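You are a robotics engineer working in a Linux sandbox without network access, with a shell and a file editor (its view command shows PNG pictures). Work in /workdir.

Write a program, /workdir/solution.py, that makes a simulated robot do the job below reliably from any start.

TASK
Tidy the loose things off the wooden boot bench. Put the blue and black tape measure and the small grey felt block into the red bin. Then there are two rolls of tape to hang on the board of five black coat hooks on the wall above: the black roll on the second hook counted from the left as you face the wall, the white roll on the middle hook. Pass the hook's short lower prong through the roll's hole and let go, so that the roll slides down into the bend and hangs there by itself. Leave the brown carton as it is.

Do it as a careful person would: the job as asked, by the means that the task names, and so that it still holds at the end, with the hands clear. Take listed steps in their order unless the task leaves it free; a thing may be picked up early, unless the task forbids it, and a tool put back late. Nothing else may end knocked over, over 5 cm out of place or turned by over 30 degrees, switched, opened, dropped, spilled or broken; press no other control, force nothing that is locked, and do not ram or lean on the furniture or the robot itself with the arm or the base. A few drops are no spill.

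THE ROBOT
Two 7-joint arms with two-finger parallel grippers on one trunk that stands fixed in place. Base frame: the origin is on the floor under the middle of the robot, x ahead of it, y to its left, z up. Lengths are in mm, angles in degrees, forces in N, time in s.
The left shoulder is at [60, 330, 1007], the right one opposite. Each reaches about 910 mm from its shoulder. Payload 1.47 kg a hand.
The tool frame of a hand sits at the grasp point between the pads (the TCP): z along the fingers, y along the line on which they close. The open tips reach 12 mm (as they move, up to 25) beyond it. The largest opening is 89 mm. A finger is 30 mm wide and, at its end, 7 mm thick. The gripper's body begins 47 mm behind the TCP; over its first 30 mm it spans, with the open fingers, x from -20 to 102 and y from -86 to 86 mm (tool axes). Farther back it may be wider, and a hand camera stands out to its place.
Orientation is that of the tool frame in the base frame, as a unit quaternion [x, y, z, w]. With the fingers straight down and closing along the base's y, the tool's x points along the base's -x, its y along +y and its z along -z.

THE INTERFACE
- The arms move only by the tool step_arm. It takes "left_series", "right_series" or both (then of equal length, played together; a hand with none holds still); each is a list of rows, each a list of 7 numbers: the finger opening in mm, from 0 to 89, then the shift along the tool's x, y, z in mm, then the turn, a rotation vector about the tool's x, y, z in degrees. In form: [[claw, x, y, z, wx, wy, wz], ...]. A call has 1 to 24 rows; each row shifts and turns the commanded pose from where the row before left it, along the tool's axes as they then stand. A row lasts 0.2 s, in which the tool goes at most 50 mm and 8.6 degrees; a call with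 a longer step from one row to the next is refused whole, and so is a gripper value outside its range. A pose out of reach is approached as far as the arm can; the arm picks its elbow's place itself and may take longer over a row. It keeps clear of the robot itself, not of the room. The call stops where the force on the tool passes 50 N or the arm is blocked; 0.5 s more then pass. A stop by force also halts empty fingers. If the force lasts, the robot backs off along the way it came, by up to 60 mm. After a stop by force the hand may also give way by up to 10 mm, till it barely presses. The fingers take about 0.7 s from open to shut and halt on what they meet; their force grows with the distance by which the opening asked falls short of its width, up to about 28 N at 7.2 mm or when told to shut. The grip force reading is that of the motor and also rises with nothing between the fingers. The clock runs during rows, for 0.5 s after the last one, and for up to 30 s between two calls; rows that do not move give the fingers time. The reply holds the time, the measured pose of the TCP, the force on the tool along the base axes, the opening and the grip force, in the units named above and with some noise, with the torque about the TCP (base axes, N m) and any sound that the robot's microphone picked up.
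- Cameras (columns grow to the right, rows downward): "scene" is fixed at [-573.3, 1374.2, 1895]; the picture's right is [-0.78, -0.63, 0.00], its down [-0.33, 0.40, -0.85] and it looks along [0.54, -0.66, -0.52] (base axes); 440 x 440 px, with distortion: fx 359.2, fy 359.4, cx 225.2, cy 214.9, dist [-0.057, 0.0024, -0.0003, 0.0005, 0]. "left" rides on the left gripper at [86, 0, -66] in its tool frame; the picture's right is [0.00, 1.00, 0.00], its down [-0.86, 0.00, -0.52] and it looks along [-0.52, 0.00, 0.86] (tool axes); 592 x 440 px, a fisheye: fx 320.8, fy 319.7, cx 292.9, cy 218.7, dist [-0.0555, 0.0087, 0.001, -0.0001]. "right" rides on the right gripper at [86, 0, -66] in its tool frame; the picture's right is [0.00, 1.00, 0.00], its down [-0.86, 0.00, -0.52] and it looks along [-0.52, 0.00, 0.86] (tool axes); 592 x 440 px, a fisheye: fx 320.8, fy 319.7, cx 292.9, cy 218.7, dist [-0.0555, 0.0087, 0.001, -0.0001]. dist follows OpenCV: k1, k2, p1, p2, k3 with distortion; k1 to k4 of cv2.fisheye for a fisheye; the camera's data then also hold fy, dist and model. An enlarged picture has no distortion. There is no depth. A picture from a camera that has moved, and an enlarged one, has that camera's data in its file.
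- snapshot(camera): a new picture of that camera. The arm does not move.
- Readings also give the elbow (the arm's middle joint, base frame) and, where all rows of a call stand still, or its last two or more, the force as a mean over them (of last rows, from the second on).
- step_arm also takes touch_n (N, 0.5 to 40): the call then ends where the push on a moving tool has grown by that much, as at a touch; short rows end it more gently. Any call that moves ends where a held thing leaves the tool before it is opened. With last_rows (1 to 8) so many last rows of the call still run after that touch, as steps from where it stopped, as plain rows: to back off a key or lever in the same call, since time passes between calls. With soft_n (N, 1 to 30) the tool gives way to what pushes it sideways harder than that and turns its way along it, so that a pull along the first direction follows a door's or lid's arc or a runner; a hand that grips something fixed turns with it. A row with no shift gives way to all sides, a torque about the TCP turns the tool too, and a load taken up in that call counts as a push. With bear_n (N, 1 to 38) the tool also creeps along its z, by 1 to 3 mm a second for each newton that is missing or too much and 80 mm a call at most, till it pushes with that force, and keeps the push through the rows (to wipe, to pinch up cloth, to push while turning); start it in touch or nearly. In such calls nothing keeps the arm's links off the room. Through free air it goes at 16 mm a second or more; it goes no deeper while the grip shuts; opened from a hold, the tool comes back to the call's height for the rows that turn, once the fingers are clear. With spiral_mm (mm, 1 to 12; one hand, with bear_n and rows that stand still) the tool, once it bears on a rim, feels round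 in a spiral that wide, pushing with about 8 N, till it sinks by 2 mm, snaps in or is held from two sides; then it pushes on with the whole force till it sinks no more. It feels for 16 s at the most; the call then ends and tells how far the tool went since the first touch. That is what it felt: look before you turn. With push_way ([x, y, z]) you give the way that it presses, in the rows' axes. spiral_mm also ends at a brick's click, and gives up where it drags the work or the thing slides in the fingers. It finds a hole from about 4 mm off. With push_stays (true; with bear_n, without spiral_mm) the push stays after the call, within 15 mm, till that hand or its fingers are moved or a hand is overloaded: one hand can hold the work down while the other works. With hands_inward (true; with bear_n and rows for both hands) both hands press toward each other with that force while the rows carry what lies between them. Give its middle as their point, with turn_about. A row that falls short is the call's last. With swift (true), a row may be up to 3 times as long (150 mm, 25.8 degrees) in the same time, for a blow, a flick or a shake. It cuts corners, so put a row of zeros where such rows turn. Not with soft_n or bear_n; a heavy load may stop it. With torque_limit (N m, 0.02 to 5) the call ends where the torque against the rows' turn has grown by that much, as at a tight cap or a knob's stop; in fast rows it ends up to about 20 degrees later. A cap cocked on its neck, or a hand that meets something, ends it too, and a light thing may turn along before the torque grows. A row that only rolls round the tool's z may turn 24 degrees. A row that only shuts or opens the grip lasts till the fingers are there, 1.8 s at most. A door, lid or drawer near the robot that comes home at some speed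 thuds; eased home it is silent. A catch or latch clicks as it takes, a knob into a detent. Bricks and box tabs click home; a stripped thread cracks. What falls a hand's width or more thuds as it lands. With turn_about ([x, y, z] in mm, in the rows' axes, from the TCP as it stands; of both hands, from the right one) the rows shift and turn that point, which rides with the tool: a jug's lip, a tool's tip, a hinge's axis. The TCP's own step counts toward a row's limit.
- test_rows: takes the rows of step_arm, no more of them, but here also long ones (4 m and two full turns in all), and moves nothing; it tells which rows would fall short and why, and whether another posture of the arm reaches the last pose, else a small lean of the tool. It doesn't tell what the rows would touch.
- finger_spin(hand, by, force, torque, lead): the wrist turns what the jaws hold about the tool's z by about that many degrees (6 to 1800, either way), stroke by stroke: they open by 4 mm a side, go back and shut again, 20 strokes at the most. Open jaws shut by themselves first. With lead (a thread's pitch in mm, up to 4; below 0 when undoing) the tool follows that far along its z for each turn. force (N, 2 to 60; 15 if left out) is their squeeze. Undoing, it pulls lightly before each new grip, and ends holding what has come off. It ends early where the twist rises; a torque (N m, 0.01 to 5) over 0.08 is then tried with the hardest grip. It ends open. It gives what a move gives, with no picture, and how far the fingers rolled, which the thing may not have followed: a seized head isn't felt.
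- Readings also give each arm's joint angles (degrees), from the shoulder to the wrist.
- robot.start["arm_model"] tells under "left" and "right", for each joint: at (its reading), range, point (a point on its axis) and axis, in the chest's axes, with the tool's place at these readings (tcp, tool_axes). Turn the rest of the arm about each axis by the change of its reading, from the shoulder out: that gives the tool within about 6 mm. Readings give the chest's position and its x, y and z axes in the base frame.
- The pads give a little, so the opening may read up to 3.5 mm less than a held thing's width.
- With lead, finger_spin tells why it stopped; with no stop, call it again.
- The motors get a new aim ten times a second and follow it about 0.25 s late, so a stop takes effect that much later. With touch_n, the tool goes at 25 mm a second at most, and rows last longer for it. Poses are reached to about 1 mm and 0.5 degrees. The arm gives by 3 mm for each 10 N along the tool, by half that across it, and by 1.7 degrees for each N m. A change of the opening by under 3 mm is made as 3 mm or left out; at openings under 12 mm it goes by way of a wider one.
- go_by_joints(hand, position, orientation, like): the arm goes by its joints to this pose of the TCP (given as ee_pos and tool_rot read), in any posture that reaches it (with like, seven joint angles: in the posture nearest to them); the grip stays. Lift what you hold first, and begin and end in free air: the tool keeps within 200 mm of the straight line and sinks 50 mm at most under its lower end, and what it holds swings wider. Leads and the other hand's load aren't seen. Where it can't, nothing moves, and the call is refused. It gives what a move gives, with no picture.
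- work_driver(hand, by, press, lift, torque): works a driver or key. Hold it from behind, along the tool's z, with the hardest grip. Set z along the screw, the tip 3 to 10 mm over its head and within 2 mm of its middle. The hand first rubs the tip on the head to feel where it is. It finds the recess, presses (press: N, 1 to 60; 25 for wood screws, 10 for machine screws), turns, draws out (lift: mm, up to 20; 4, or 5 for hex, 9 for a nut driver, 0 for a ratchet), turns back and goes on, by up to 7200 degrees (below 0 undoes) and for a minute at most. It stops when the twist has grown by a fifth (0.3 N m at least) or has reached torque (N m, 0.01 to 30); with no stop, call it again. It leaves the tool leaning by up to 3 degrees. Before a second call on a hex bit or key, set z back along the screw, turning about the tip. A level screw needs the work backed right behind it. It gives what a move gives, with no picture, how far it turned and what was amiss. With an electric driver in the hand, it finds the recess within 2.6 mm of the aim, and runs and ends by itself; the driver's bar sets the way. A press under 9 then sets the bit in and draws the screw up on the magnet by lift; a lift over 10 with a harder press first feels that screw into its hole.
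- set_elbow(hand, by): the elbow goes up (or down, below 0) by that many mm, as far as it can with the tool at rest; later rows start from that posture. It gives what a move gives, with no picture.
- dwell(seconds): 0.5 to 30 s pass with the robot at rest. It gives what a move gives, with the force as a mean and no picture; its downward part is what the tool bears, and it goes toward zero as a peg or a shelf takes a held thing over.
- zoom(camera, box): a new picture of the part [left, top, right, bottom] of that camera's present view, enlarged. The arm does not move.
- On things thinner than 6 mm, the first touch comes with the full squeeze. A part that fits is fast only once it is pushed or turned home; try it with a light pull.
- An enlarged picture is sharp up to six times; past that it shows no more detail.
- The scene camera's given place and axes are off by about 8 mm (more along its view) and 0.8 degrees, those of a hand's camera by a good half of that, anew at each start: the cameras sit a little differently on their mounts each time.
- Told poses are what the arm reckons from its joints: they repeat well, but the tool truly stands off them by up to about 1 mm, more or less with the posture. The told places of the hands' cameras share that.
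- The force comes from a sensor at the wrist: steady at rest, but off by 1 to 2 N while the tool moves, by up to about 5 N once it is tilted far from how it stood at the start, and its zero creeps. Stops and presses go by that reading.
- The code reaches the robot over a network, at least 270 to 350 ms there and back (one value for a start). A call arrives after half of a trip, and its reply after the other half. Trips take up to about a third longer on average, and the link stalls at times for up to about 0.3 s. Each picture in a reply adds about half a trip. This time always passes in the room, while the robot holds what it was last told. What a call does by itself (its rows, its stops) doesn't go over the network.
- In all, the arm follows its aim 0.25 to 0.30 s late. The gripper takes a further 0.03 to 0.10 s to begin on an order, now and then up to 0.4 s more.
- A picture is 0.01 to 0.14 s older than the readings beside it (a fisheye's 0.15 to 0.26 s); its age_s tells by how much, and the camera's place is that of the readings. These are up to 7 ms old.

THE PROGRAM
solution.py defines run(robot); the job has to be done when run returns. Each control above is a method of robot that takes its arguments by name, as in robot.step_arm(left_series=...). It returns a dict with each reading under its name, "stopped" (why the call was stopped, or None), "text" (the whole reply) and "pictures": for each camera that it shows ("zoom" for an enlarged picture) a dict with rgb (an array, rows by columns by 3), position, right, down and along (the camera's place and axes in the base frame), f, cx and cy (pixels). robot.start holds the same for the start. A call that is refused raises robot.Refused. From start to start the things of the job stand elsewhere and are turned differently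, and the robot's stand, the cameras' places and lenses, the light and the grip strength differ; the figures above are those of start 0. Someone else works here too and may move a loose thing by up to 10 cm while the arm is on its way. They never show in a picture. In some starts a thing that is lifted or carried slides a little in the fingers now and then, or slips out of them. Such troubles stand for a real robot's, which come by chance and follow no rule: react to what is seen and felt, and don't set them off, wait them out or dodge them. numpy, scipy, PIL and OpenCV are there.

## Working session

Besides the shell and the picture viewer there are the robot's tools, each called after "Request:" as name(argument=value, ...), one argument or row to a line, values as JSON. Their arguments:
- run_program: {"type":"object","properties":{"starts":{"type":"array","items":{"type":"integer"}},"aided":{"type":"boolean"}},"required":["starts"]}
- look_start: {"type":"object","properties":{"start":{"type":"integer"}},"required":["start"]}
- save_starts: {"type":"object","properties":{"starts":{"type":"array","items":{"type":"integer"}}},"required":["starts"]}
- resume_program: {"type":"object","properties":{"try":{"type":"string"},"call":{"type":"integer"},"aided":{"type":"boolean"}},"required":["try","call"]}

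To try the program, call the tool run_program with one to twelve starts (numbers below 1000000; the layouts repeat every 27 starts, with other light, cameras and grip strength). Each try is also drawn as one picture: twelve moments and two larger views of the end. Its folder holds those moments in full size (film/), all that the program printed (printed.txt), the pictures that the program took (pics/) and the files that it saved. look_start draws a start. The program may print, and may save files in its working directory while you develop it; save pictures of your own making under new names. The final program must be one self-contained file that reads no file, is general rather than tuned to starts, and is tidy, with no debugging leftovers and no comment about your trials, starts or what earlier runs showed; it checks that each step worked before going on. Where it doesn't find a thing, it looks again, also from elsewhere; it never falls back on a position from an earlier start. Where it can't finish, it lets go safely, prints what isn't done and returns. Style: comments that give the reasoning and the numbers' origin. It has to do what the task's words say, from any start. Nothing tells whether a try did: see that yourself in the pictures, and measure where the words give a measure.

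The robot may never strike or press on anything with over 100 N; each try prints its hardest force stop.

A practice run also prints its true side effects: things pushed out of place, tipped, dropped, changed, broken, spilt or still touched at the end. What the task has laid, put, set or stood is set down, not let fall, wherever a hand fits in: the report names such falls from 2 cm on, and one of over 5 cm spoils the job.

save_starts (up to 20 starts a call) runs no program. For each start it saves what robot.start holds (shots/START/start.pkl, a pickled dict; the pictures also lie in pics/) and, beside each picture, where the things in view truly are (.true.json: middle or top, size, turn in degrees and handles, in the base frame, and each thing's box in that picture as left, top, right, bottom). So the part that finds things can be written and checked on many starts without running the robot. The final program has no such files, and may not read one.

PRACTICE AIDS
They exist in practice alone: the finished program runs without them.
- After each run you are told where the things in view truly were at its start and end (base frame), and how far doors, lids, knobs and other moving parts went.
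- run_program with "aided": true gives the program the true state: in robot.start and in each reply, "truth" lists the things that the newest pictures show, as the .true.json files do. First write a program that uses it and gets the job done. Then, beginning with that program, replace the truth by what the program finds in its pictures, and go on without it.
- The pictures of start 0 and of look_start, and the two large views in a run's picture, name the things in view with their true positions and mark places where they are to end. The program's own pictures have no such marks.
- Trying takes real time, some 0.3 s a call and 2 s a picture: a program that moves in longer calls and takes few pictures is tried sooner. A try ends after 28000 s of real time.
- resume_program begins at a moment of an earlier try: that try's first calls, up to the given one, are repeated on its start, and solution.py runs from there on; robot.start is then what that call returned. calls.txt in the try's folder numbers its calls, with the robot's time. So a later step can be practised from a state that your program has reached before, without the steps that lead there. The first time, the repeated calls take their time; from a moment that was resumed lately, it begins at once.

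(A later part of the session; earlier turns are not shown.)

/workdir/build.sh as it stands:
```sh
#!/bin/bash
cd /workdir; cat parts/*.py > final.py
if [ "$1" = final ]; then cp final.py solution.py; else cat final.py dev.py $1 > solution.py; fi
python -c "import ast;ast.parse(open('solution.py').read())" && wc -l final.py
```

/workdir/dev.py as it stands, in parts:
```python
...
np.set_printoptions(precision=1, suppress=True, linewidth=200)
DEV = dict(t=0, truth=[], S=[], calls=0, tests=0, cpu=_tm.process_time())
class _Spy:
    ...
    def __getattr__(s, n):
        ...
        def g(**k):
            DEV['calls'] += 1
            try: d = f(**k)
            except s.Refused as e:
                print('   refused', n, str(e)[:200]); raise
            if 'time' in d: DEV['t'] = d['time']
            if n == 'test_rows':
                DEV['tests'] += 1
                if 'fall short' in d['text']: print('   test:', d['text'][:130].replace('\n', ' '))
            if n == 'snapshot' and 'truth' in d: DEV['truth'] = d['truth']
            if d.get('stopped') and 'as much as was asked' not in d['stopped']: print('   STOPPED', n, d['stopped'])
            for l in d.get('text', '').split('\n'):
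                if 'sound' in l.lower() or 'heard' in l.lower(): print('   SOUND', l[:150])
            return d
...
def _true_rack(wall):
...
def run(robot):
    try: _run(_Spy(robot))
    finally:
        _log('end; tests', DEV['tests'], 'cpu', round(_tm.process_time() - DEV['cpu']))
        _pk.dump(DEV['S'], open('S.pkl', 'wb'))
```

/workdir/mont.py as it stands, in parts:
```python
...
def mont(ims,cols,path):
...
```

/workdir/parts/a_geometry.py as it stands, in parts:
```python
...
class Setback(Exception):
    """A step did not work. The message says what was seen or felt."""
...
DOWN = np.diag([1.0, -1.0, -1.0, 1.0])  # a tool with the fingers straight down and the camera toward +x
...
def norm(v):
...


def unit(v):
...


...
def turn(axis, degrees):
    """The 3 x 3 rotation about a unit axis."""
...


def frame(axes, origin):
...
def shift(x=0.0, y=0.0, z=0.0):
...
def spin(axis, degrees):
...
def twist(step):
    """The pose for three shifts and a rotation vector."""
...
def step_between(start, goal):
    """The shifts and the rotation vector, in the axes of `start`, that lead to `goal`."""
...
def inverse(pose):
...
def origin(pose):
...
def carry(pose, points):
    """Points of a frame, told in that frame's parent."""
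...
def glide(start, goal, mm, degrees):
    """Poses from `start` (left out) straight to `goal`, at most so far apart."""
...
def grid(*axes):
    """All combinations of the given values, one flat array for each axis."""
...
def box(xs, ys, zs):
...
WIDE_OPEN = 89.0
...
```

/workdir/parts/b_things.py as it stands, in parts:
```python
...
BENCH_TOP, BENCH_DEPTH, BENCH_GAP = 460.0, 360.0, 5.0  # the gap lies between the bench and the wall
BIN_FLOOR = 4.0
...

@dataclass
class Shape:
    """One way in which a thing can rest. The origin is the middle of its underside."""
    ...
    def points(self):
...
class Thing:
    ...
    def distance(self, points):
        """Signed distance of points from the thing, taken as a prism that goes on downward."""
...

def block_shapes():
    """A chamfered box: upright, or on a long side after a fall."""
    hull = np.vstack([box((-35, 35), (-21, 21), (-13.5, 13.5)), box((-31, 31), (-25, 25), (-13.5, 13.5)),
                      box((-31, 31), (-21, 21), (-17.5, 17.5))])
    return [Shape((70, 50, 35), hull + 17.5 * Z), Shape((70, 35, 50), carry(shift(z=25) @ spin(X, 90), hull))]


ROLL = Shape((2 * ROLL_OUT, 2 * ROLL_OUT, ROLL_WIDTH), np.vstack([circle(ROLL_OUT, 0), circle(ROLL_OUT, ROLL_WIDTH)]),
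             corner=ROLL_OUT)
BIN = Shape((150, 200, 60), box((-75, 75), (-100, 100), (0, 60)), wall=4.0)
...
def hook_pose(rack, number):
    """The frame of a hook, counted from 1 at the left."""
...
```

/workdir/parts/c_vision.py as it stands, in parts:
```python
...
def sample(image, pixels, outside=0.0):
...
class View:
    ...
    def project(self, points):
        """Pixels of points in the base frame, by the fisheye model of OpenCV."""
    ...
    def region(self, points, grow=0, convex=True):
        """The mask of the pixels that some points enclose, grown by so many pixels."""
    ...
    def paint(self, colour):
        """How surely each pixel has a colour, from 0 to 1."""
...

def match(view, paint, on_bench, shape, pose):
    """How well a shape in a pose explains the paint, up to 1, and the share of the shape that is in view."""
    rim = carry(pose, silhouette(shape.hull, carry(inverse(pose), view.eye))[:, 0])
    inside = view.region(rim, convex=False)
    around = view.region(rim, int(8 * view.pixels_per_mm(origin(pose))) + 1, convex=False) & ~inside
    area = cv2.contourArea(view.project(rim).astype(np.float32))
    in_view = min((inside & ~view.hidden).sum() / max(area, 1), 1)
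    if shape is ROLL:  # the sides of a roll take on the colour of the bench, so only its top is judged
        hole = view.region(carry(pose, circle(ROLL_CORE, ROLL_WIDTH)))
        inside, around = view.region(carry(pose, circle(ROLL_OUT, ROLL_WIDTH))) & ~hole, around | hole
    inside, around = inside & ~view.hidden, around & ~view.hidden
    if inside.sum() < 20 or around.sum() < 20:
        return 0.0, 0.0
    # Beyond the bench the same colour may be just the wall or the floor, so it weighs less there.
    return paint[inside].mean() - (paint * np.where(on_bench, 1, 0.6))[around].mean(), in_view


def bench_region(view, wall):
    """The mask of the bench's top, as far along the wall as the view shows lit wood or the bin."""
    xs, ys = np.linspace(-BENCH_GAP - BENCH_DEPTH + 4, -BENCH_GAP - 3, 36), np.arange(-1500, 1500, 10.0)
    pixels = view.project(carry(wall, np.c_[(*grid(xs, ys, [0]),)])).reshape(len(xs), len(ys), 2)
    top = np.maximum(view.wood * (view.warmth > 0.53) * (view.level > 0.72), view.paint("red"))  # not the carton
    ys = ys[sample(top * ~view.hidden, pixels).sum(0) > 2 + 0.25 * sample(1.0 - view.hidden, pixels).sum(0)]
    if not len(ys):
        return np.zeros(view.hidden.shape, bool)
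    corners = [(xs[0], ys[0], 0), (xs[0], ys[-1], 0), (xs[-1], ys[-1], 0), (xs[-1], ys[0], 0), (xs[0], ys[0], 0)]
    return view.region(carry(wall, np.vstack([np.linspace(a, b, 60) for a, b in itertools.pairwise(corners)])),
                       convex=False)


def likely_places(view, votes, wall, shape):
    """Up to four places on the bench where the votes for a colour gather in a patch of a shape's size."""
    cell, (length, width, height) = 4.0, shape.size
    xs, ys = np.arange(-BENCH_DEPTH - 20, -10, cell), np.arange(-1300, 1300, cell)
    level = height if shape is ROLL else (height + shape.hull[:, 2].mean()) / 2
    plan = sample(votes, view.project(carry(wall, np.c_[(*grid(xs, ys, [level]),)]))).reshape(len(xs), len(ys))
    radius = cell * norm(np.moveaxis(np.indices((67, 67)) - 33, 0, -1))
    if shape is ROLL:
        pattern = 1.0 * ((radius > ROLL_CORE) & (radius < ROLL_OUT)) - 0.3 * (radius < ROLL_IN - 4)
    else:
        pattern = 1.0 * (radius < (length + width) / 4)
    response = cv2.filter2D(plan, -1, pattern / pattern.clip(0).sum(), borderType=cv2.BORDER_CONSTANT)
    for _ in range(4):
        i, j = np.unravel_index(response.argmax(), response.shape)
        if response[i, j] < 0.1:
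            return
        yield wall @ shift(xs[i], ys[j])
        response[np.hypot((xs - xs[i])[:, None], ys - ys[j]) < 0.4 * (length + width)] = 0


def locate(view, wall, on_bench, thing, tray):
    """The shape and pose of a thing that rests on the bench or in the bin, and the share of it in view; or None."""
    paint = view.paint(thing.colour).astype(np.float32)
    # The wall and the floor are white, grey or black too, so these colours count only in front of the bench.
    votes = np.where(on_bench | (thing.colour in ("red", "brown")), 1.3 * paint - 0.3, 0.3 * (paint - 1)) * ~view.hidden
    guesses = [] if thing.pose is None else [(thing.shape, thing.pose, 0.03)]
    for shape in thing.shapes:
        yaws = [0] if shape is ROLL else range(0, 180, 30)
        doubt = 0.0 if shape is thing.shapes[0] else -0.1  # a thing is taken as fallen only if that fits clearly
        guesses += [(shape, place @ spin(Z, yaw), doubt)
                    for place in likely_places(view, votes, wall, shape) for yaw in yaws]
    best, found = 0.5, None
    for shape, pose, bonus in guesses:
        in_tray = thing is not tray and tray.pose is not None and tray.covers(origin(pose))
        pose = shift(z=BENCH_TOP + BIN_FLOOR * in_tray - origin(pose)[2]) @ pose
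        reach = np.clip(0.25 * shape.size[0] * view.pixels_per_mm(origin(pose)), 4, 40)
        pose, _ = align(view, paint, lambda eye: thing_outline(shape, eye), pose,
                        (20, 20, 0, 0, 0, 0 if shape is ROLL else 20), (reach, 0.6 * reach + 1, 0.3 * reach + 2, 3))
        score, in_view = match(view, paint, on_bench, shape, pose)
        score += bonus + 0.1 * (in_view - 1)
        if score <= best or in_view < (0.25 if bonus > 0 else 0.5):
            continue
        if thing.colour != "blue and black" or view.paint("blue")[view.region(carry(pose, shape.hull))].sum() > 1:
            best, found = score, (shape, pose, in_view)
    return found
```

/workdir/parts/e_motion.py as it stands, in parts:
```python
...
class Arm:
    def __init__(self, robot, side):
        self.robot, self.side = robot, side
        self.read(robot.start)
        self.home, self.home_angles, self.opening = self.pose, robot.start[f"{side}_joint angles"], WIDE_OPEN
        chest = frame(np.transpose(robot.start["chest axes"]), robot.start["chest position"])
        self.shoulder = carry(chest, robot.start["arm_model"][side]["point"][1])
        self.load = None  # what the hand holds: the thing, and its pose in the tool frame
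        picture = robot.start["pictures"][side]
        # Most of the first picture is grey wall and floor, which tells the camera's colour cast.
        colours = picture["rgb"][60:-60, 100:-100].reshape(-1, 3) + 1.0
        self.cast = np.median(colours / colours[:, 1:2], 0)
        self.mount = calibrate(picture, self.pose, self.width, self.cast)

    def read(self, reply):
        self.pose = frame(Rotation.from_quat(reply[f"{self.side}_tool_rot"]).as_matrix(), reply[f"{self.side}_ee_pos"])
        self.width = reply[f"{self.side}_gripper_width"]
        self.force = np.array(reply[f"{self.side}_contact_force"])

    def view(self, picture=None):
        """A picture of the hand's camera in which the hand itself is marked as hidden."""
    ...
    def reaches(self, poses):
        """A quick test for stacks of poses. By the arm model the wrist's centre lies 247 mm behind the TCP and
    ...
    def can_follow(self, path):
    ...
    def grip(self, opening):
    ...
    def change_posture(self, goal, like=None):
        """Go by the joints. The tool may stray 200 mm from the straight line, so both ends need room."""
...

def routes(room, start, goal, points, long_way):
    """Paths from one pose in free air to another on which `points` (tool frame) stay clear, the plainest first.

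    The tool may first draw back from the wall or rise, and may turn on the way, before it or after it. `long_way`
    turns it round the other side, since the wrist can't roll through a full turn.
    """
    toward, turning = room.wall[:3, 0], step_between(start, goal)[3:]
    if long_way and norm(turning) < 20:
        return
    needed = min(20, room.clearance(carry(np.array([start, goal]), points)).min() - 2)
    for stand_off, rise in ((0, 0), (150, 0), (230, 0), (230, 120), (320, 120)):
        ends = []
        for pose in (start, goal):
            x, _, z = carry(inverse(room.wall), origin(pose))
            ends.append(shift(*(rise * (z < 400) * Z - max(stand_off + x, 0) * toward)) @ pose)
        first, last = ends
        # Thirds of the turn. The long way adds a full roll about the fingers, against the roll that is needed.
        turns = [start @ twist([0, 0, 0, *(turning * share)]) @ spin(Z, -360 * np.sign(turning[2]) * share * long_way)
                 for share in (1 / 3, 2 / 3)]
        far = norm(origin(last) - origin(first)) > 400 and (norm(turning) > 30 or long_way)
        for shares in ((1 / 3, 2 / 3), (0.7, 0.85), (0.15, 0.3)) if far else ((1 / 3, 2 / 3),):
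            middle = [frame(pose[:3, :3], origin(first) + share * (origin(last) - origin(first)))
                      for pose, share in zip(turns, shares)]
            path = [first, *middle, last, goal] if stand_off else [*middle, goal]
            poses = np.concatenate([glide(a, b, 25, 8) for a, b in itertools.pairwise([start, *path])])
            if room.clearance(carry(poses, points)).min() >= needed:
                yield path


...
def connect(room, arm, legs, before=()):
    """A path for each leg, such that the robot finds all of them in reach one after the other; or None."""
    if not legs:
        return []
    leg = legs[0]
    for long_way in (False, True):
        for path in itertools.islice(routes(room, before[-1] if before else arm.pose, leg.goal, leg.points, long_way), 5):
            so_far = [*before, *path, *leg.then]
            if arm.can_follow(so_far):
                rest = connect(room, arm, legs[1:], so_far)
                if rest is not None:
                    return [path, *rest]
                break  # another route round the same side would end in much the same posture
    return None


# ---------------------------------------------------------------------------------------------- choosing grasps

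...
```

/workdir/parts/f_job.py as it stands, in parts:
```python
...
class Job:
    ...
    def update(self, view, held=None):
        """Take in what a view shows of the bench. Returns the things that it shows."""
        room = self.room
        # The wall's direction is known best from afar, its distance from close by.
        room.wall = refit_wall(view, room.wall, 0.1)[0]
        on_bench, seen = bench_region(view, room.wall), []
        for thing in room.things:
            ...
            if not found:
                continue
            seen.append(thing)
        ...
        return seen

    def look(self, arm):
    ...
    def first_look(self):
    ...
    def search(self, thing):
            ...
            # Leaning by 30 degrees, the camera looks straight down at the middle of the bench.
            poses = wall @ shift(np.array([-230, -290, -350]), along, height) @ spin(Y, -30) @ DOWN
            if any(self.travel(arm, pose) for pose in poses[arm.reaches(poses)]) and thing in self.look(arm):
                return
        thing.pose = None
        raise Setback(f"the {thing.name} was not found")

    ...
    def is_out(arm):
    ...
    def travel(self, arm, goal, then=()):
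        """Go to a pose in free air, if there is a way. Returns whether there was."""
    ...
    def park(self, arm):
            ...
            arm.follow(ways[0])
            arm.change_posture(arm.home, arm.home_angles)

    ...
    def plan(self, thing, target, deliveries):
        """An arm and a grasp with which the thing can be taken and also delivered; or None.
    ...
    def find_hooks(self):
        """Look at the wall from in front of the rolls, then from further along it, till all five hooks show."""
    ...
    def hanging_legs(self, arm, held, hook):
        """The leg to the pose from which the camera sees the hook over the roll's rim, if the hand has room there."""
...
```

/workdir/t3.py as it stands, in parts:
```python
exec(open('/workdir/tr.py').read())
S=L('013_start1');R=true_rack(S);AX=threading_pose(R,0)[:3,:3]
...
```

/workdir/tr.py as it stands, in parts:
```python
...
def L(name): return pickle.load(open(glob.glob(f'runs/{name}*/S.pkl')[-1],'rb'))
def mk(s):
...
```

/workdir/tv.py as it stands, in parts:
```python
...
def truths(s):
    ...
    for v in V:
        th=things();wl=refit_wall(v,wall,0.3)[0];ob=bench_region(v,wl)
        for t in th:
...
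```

View /workdir/view/a.png

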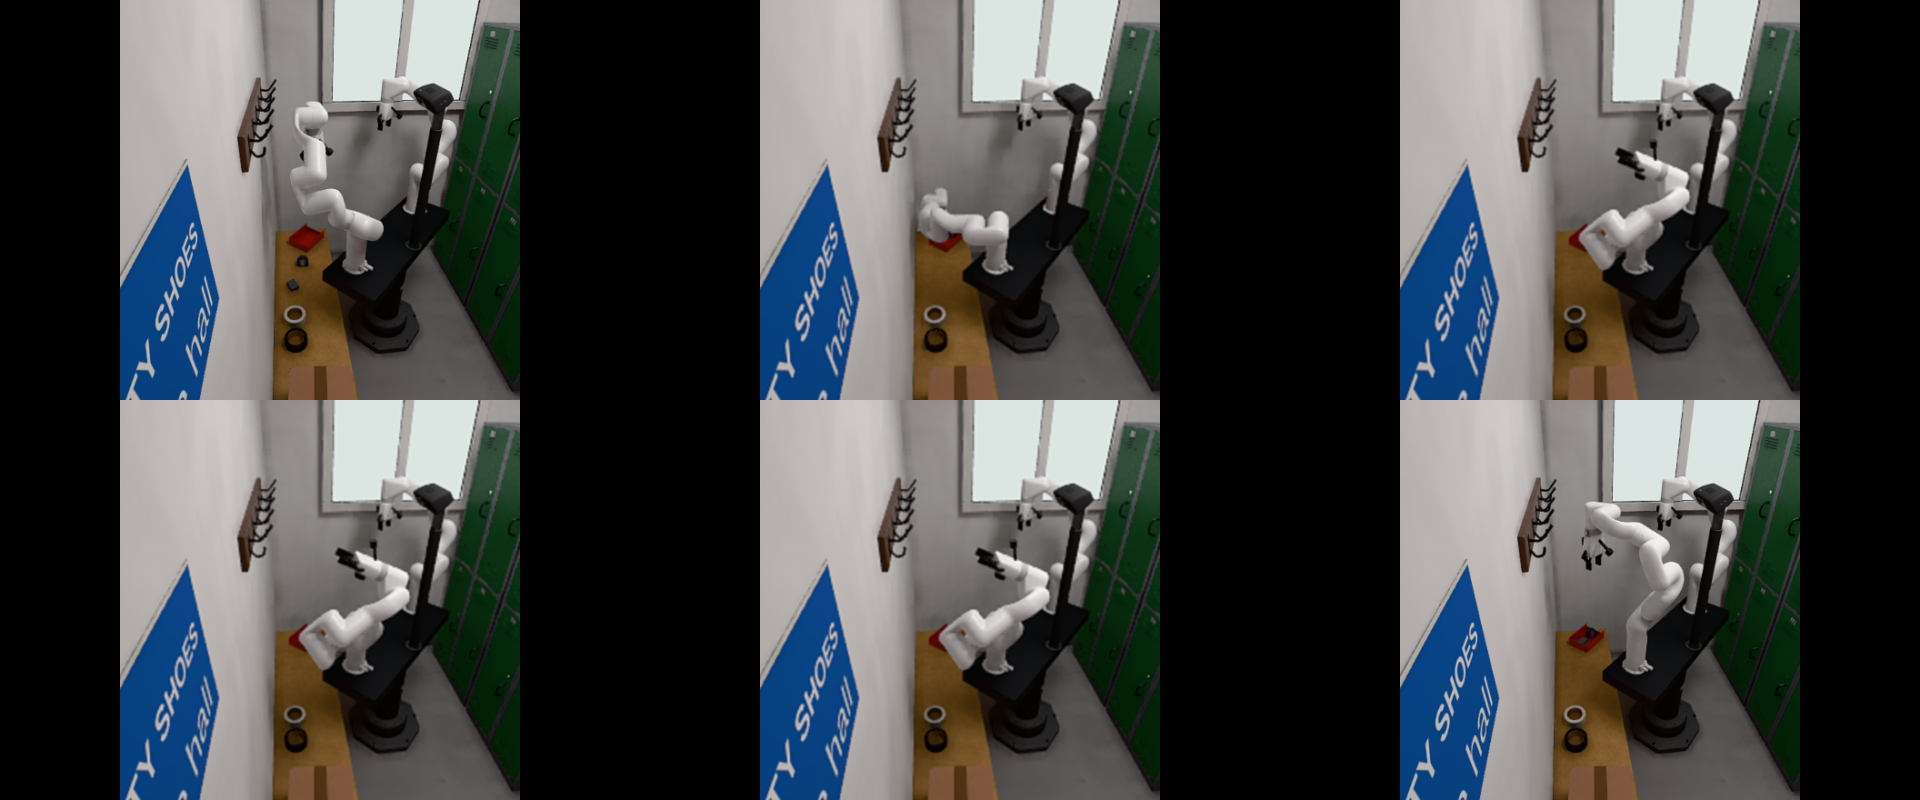

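```bash
cd /workdir && python - <<'E'
import sys;sys.argv=['x']
src=open('tv.py').read().split("if __name__")[0];exec(src)
for s in range(27):
    tw,T=truths(s);I=inverse(tw);f=lambda p:carry(I,np.array(p,float))[:2].round().astype(int).tolist()
    print(s,'yaw',round(np.degrees(np.arctan2(tw[1,0],tw[0,0]))),'shL',f((60,330,0)),'shR',f((60,-330,0)),'homeL',f((327,330,0)),'homeR',f((327,-330,0)),*[(k,f(t['centre'])) for k,t in T.items() if k!='white'])
E
grep -h "test:" runs/014_start*/printed.txt | head -0; grep -n "another p" -m2 runs/014_start0/printed.txt | cut -c1-400; grep -rh "would fall short" runs/0{0,1}*/printed.txt | awk 'length>160' | sed 's/[0-9.]\+/N/g' | sort | uniq -c | sort -rn | head -5 | cut -c1-500
```

```text
0 yaw 45 shL [-424, 191] shR [-891, -276] homeL [-235, 2] homeR [-702, -465] ('bin', [-213, -371]) ('black', [-110, 400]) ('tm', [-172, -139]) ('block', [-105, 43])
1 yaw 0 shL [-640, 330] shR [-640, -330] homeL [-373, 330] homeR [-373, -330] ('bin', [-223, -421]) ('black', [-110, 250]) ('tm', [-279, -97]) ('block', [-241, 41])
2 yaw 0 shL [-640, 330] shR [-640, -330] homeL [-373, 330] homeR [-373, -330] ('bin', [-168, -429]) ('black', [-110, 350]) ('tm', [-200, -44]) ('block', [-194, -167])
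3 yaw 0 shL [-640, 330] shR [-640, -330] homeL [-373, 330] homeR [-373, -330] ('bin', [-247, -433]) ('black', [-110, 350]) ('tm', [-247, -124]) ('block', [-57, -70])
4 yaw 0 shL [-590, 330] shR [-590, -330] homeL [-323, 330] homeR [-323, -330] ('bin', [-182, -409]) ('black', [-110, 400]) ('tm', [-282, -155]) ('block', [-278, 31])
5 yaw 0 shL [-640, 330] shR [-640, -330] homeL [-373, 330] homeR [-373, -330] ('bin', [-228, -358]) ('black', [-110, 300]) ('tm', [-231, -155]) ('block', [-61, -221])
6 yaw 0 shL [-640, 330] shR [-640, -330] homeL [-373, 330] homeR [-373, -330] ('bin', [-146, -419]) ('black', [-110, 350]) ('tm', [-131, -140]) ('block', [-127, 96])
7 yaw 0 shL [-640, 330] shR [-640, -330] homeL [-373, 330] homeR [-373, -330] ('bin', [-123, -345]) ('black', [-110, 400]) ('tm', [-104, -107]) ('block', [-278, -43])
8 yaw 0 shL [-640, 330] shR [-640, -330] homeL [-373, 330] homeR [-373, -330] ('bin', [-138, -342]) ('black', [-110, 350]) ('tm', [-294, -22]) ('block', [-134, 75])
9 yaw 0 shL [-590, 330] shR [-590, -330] homeL [-323, 330] homeR [-323, -330] ('bin', [-111, -449]) ('black', [-110, 300]) ('tm', [-171, -248]) ('block', [-47, 24])
10 yaw 0 shL [-640, 330] shR [-640, -330] homeL [-373, 330] homeR [-373, -330] ('bin', [-83, -106]) ('black', [-110, 400]) ('tm', [-329, 73]) ('block', [-162, 76])
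11 yaw 0 shL [-790, 330] shR [-790, -330] homeL [-523, 330] homeR [-523, -330] ('bin', [-195, -384]) ('black', [-110, 400]) ('tm', [-311, 0]) ('block', [-222, 32])
12 yaw 45 shL [-424, 191] shR [-891, -276] homeL [-235, 2] homeR [-702, -465] ('bin', [-294, -314]) ('black', [-110, 400]) ('tm', [-44, -203]) ('block', [-57, 91])
13 yaw 0 shL [-690, 330] shR [-690, -330] homeL [-423, 330] homeR [-423, -330] ('bin', [-121, -390]) ('black', [-110, 400]) ('tm', [-139, -118]) ('block', [-271, 142])
14 yaw 0 shL [-690, 330] shR [-690, -330] homeL [-423, 330] homeR [-423, -330] ('bin', [-233, -292]) ('black', [-110, 400]) ('tm', [-164, -117]) ('block', [-295, 122])
15 yaw 45 shL [-474, 191] shR [-941, -276] homeL [-286, 2] homeR [-752, -465] ('bin', [-171, -353]) ('black', [-110, 400]) ('tm', [-241, 119]) ('block', [-227, -103])
16 yaw 0 shL [-590, 330] shR [-590, -330] homeL [-323, 330] homeR [-323, -330] ('bin', [-111, -315]) ('black', [-110, 500]) ('tm', [-37, -96]) ('block', [-142, 219])
17 yaw 0 shL [-640, 330] shR [-640, -330] homeL [-373, 330] homeR [-373, -330] ('bin', [-270, -550]) ('black', [-110, 150]) ('tm', [-222, -136]) ('block', [-81, -106])
18 yaw 0 shL [-590, 330] shR [-590, -330] homeL [-323, 330] homeR [-323, -330] ('bin', [-121, -380]) ('black', [-110, 300]) ('tm', [-117, -201]) ('block', [-188, -53])
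19 yaw 0 shL [-640, 330] shR [-640, -330] homeL [-373, 330] homeR [-373, -330] ('bin', [-179, -463]) ('black', [-110, 350]) ('tm', [-308, 24]) ('block', [-153, -13])
20 yaw 0 shL [-640, 330] shR [-640, -330] homeL [-373, 330] homeR [-373, -330] ('bin', [-246, -382]) ('black', [-110, 300]) ('tm', [-142, -144]) ('block', [-315, -101])
21 yaw 0 shL [-590, 330] shR [-590, -330] homeL [-323, 330] homeR [-323, -330] ('bin', [-231, -349]) ('black', [-110, 300]) ('tm', [-278, -139]) ('block', [-58, -132])
22 yaw -45 shL [-941, 276] shR [-474, -191] homeL [-752, 465] homeR [-286, -2] ('bin', [-220, -419]) ('black', [-110, 301]) ('tm', [-298, -40]) ('block', [-48, -162])
23 yaw 0 shL [-640, 330] shR [-640, -330] homeL [-373, 330] homeR [-373, -330] ('bin', [-232, -299]) ('black', [-110, 450]) ('tm', [-242, 56]) ('block', [-304, 172])
24 yaw 0 shL [-690, 330] shR [-690, -330] homeL [-423, 330] homeR [-423, -330] ('bin', [-299, -369]) ('black', [-110, 400]) ('tm', [-202, -94]) ('block', [-216, 271])
25 yaw 0 shL [-640, 330] shR [-640, -330] homeL [-373, 330] homeR [-373, -330] ('bin', [-158, -333]) ('black', [-110, 350]) ('tm', [-87, -24]) ('block', [-256, 189])
26 yaw 0 shL [-690, 330] shR [-690, -330] homeL [-423, 330] homeR [-423, -330] ('bin', [-181, -622]) ('black', [-110, 100]) ('tm', [-40, -395]) ('block', [-224, -102])
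36:   test: left hand would fall short: row 3 (row 3: the arm would meet the robot's body; short by 210.0 mm and 26.0 degrees; another posture
40:   test: left hand would fall short: row 3, 4, 5 (row 3: the arm would meet the robot's body; short by 495.0 mm and 25.0 degrees; another p
```

```bash
cd /workdir && python - <<'E'
exec(open('/workdir/tr.py').read())
S=L('014_start3');ims=[]
for k,z in((15,0),(15,460),(19,0),(1,0)):
    v=mk(S[k]);xs=np.arange(800,-700,-2.5);ys=np.arange(0,-1200,-2.5)
    px=v.project(np.c_[(*grid(xs,ys,[z]),)]).reshape(len(xs),len(ys),2).astype(np.float32)
    im=cv2.remap((np.clip(v.lens['rgb']/255.,0,1)**0.55*255).astype(np.uint8),px[...,0],px[...,1],1)
    for y in range(0,-1200,-100): cv2.putText(im,str(-y//100),(int(-y/2.5)-4,20),0,.4,(255,255,0));cv2.line(im,(int(-y/2.5),25),(int(-y/2.5),600),(0,255,255),1) if y in(-500,-700,-800) else 0
    for x in range(800,-700,-100): cv2.putText(im,str(x),(0,int((800-x)/2.5)+4),0,.4,(255,255,0))
    ims.append(im)
mont(ims,4,'view/a.png')
E
```

```text
(no output)
```

View /workdir/view/a.png

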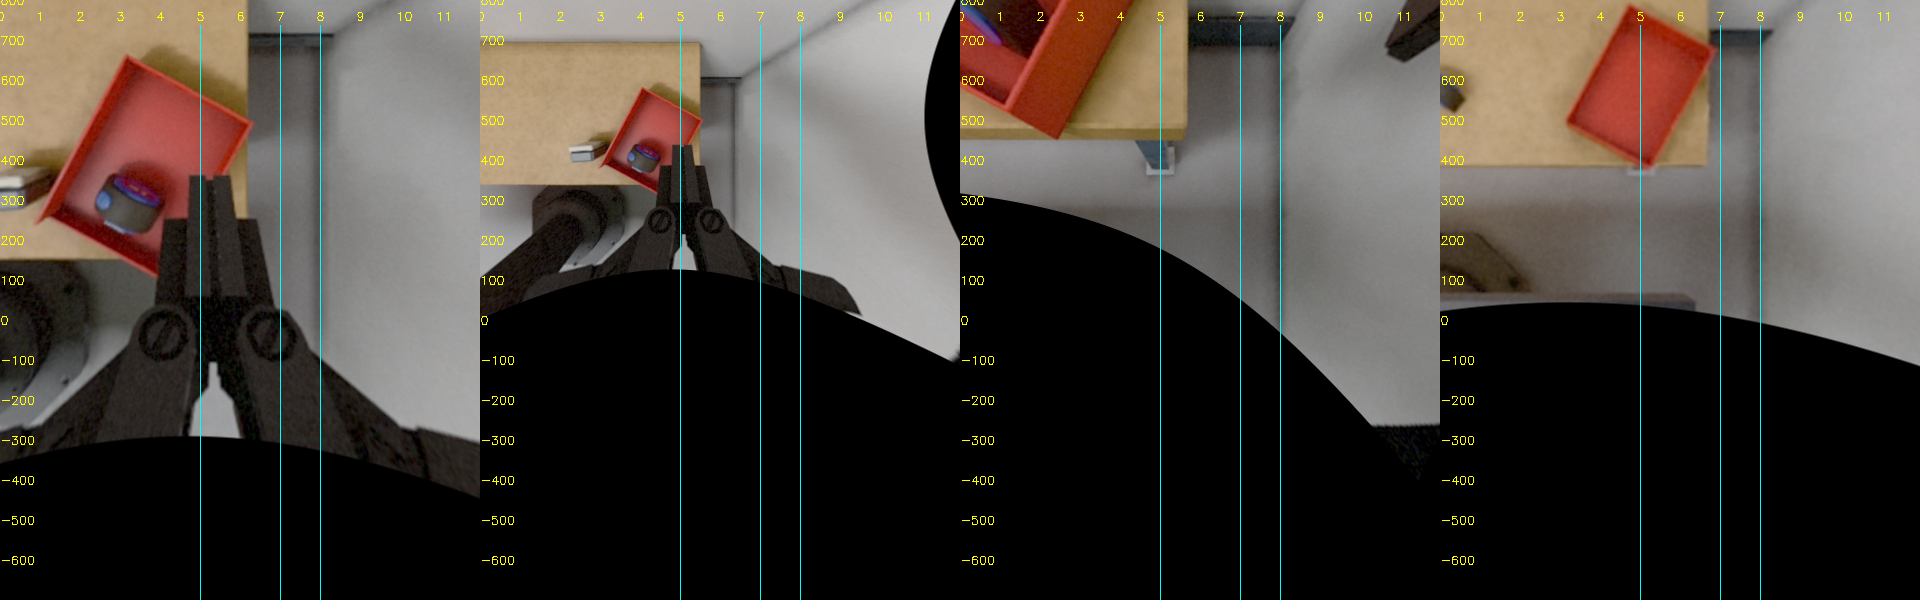

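```bash
cd /workdir && cat > ed.py <<'E'
def sub(path, pairs):
    path=path if '/' in path or path.endswith('.py') else __import__('glob').glob(f'parts/{path}_*.py')[0]
    s=open(path).read()
    for a,b in pairs:
        assert s.count(a)==1,(path,a,s.count(a))
        s=s.replace(a,b)
    open(path,'w').write(s)
def between(path,a,b,new):
    path=path if '/' in path or path.endswith('.py') else __import__('glob').glob(f'parts/{path}_*.py')[0]
    s=open(path).read();i=s.index(a);j=s.index(b,i) if b else len(s)
    open(path,'w').write(s[:i]+new+s[j:])
E
python - <<'E'
from ed import *
between('b',"def block_shapes","ROLL = Shape",'''def block_shapes():
    """A chamfered box: upright, or on a side or an end after a fall."""
    hull = np.vstack([box((-35, 35), (-21, 21), (-13.5, 13.5)), box((-31, 31), (-25, 25), (-13.5, 13.5)),
                      box((-31, 31), (-21, 21), (-17.5, 17.5))])
    return [Shape((70, 50, 35), hull + 17.5 * Z), Shape((70, 35, 50), hull[:, [0, 2, 1]] + 25 * Z),
            Shape((50, 35, 70), hull[:, [1, 2, 0]] + 35 * Z)]


''')
between('b',"@dataclass\nclass Room",None,'''STRIPS = np.arange(-1500, 1500, 10.0)  # places along the wall


@dataclass
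class Room:
    """What is known so far. The wall's frame lies in the wall at the height of the bench's top."""
    things: list
    wall: np.ndarray = None
    rack: np.ndarray = None
    strips: np.ndarray = field(default_factory=lambda: 0 * STRIPS)  # 1 where the bench was seen, -1 where it is not

    def bench_ends(self):
        return STRIPS[self.strips > 0][[0, -1]]

    def clearance(self, points, ignore=None, bench=None):
        """The least distance from the walls, the bench and the things, for each stack of points.

        Work on the bench has to come close to it: with `bench`, it counts only where a point is lower than that.
        """
        x, y, z = np.moveaxis(carry(inverse(self.wall), points), -1, 0)
        # Higher than 750 mm over the bench, 100 mm more are kept free for the hooks and what hangs on them.
        room = np.minimum(-x - 100 * (z > 750), z if bench is None else np.where(z < bench, -1, np.inf))
        # The room's corner is 250 mm past one end of the bench, so nothing goes over 200 mm past a seen end.
        (low, high), bare = self.bench_ends(), STRIPS[self.strips < 0]
        room = np.minimum(room, 200 + y - max(bare[bare < low], default=-np.inf))
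        room = np.minimum(room, 200 - y + min(bare[bare > high], default=np.inf))
        for thing in self.things:
            if thing is not ignore and thing.pose is not None:
                room = np.minimum(room, thing.distance(points))
        return room.min(-1)
''')
between('c',"def bench_region","def likely_places",'''def bench_region(view, room):
    """Note how far along the wall a view shows the bench, and return the mask of its top."""
    xs = np.linspace(-BENCH_GAP - BENCH_DEPTH + 4, -BENCH_GAP - 3, 36)
    pixels = view.project(carry(room.wall, np.c_[(*grid(xs, STRIPS, [0]),)])).reshape(len(xs), len(STRIPS), 2)
    lit_wood = view.wood * (view.warmth > 0.53) * (view.level > 0.72)  # this leaves out the carton
    shown, wood, bare = (sample(image * ~view.hidden, pixels).mean(0) for image in (1.0, lit_wood, 1.0 * (view.warmth < 0.3)))
    room.strips[(bare > 0.8) & (room.strips == 0)] = -1
    room.strips[wood > 0.05 + 0.25 * shown] = 1
    if room.strips.max() < 1:
        raise Setback("the bench's top was not found")
    low, high = room.bench_ends()
    corners = [(xs[0], low, 0), (xs[0], high, 0), (xs[-1], high, 0), (xs[-1], low, 0), (xs[0], low, 0)]
    return view.region(carry(room.wall, np.vstack([np.linspace(a, b, 60) for a, b in itertools.pairwise(corners)])),
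                       convex=False)


''')
sub('c',[("def match(view, paint, on_bench, shape, pose):","def match(view, paint, shape, pose):"),
('''    # Beyond the bench the same colour may be just the wall or the floor, so it weighs less there.
    return paint[inside].mean() - (paint * np.where(on_bench, 1, 0.6))[around].mean(), in_view''','''    return paint[inside].mean() - paint[around].mean(), in_view'''),
("match(view, paint, on_bench, shape, pose)\n","match(view, paint, shape, pose)\n"),
('''        pose = shift(z=BENCH_TOP + BIN_FLOOR * in_tray''','''        if in_tray and unit(view.eye - origin(pose))[2] < 0.8:  # over 37 degrees off plumb, the bin's walls hide it
            continue
        pose = shift(z=BENCH_TOP + BIN_FLOOR * in_tray'''),
])
between('e',"def routes(","@dataclass\nclass Leg",'''def routes(room, arm, start, goal, points):
    """Paths from one pose in free air to another on which `points` (tool frame) stay clear, the plainest first.

    The tool may first draw back from the wall or rise, may swing out along the wall, and may turn early or late.
    It may also turn the long way round, since the wrist can't roll through a full turn; that is told with each path.
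    """
    toward, along, turning = room.wall[:3, 0], room.wall[:3, 1], step_between(start, goal)[3:]
    far, options = norm(origin(goal) - origin(start)) > 400, []
    for long_way, (stand_off, rise) in itertools.product((False, True) if norm(turning) > 20 else (False,),
                                                         ((0, 0), (150, 0), (230, 0), (230, 120), (320, 120))):
        x, _, z = carry(inverse(room.wall), origin(np.array([start, goal]))).T
        first, last = shift(*(np.outer(rise * (z < 400), Z) - np.outer(np.maximum(stand_off + x, 0), toward)).T) @ (start, goal)
        # Thirds of the turn. The long way adds a full roll about the fingers, against the roll that is needed.
        thirds = np.array([1 / 3, 2 / 3])
        turned = (start @ twist(np.outer(thirds, [0, 0, 0, *turning]))
                  @ spin(Z, -360 * np.sign(turning[2]) * thirds * long_way))
        for shares, swing in itertools.product((thirds, (0.7, 0.85), (0.15, 0.3)), (0, 200, -200)) if far else [(thirds, 0)]:
            middle = frame(turned[:, :3, :3], origin(first) + np.outer(shares, origin(last) - origin(first)) + swing * along)
            path = [first, *middle, last, goal] if stand_off else [*middle, goal]
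            # The arm is cramped where its wrist passes close over or under the shoulder.
            wrist = carry(np.array([start, *path]), -247 * Z)
            cramped = 280 - norm((np.linspace(wrist[:-1], wrist[1:], 4)[1:, :-1] - arm.shoulder)[..., :2]).min()
            length = norm(np.diff(origin(np.array([start, *path])), axis=0)).sum()
            if arm.reaches(middle).all():
                options.append((length + 4 * max(cramped, 0) + long_way * 2 * (200 - norm(turning)), long_way, path))
    needed = min(20, room.clearance(carry(np.array([start, goal]), points)).min() - 2)
    for _, long_way, path in sorted(options, key=lambda option: option[0]):
        poses = np.concatenate([glide(a, b, 25, 8) for a, b in itertools.pairwise([start, *path])])
        if room.clearance(carry(poses, points)).min() >= needed:
            yield long_way, path


''')
between('e',"    leg = legs[0]\n","# ---------------------------------------------------------------------------------------------- choosing grasps",'''    leg, tries_left = legs[0], {False: 6, True: 4}
    for long_way, path in routes(room, arm, before[-1] if before else arm.pose, leg.goal, leg.points):
        if not tries_left[long_way]:
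            continue
        tries_left[long_way] -= 1
        so_far = [*before, *path, *leg.then]
        if arm.can_follow(so_far):
            rest = connect(room, arm, legs[1:], so_far)
            if rest is not None:
                return [path, *rest]
            tries_left[long_way] = 0  # another route round the same side would end in much the same posture
    return None


''')
sub('e',[('''        self.width = reply[f"{self.side}_gripper_width"]
''','''        self.width, self.angles = reply[f"{self.side}_gripper_width"], np.array(reply[f"{self.side}_joint angles"])
'''),
('''self.pose, robot.start[f"{side}_joint angles"], WIDE_OPEN''','''self.pose, self.angles, WIDE_OPEN''')])
sub('f',[("bench_region(view, room.wall)","bench_region(view, room)"),
("arm.change_posture(arm.home, arm.home_angles)","arm.change_posture(arm.home, arm.home_angles.tolist())"),
('''            poses = wall @ shift(np.array([-230, -290, -350]), along, height) @ spin(Y, -30) @ DOWN
            if any(self.travel(arm, pose) for pose in poses[arm.reaches(poses)]) and thing in self.look(arm):
                return
''','''            along = np.clip(along, *self.room.bench_ends())
            poses = wall @ shift(np.array([-230, -290, -350]), along, height) @ spin(Y, -30) @ DOWN
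            if any(self.travel(arm, pose) for pose in poses[arm.reaches(poses)]):
                arm.grip(WIDE_OPEN)  # shut fingers would hide the middle of the picture
                if thing in self.look(arm):
                    return
''')])
s=open('tv.py').read().replace("ob=bench_region(v,wl)","ob=bench_region(v,Room([],wl))");open('tv.py','w').write(s)
sub('dev.py',[("if 'fall short' in d['text']: print('   test:', d['text'][:130].replace('\\n', ' '))","open('tests.txt', 'a').write(f\"c{DEV['calls']} {len(list(k.values())[0])} {d['text'][:400]}\\n\")"),
("            if 'time' in d: DEV['t'] = d['time']\n","            if 'time' in d: DEV['t'] = d['time']\n            if 'left_elbow' in d: DEV['Q'].append((DEV['calls'], n, {a: d[a] for a in d if a.startswith(('left_', 'right_'))}))\n"),
("DEV = dict(t=0,","DEV = dict(Q=[], t=0,"),
("        _pk.dump(DEV['S'], open('S.pkl', 'wb'))","        _pk.dump(DEV['S'], open('S.pkl', 'wb')); _pk.dump(DEV['Q'], open('Q.pkl', 'wb'))")])
E
cat > x_plan.py <<'E'

def _run(robot):
    job = Job(robot); job.first_look(); print('ends', job.room.bench_ends(), STRIPS[job.room.strips < 0][[0, -1]] if (job.room.strips < 0).any() else None)
    job.room.rack = _true_rack(None)
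    for phase in (0, 1):
        for roll, n in ((job.black, 2), (job.white, 3)):
            hook = hook_pose(job.room.rack, n); DEV['last'] = None
            p = job.plan(roll, origin(hook), lambda arm, grasp: job.hanging_legs(arm, grasp.held, hook))
            if p: print('   ', [origin(inverse(job.room.wall) @ q).round().tolist() for q in p.delivery])
        if phase == 0: job.find_hooks(); print([(a.angles, job.is_out(a)) for a in job.arms])
E
./build.sh x_plan.py; python tv.py 0 40 | grep -v "bin:[0-9][^|]*black:[0-9][^|]*white:[0-9][^|]*tm:[0-9][^|F]*block:[0-9][^|F]*|[^|]*bin:[0-9][^|]*black:[0-9][^|]*white:[0-9][^|]*tm:[0-9][^|F]*block:[0-9][^|F]*|"
```

```text
1307 final.py
0 wall 0.4 -0.06 | bin:5/0 black:3 white:4 tm:2/-0 block:3/0 carton:- | bin:4/-1 black:- white:4 tm:5/9 block:4/7 carton:- | 1.3
12 wall 3.0 0.12 | bin:4/1 black:1 white:2 tm:3/-2 block:1/-2 carton:- | bin:6/-0 black:- white:8 tm:9/0 block:18/86 carton:- | 1.4
15 wall 3.2 0.15 | bin:2/-0 black:2 white:1 tm:2/3 block:2/-1 carton:- | bin:4/-0 black:- white:2 tm:2/-1 block:2/-5 carton:- | 1.3
22 wall 2.5 -0.10 | bin:- black:5 white:3 tm:11/17 block:889/85 carton:[-88. 405.] | bin:4/-1 black:7 white:4 tm:3/4 block:4/-1 carton:[-105.  361.] | 1.6
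27 wall 3.5 -0.03 | bin:7/1 black:2 white:4 tm:2/-3 block:3/1 carton:- | bin:4/-1 black:- white:7 tm:3/9 block:7/6 carton:- | 1.3
39 wall 2.5 -0.09 | bin:4/0 black:4 white:1 tm:2/-4 block:2/-1 carton:- | bin:3/0 black:- white:2 tm:2/0 block:11/87 carton:- | 1.3
wall [2.27 0.01] [3.85 0.13]
bin 79 [ 1.76 -1.16 -0.01] [3.93 2.54 0.56]
black 75 [-0.3  -1.25  0.  ] [4.2  2.73 0.  ]
white 80 [ 1.03 -0.53  0.  ] [3.71 2.46 0.  ]
tm 80 [1.57 0.03 0.17] [3.51 3.28 3.92]
block 80 [ 0.92  0.13 -0.32] [3.88 2.52 1.27]
```

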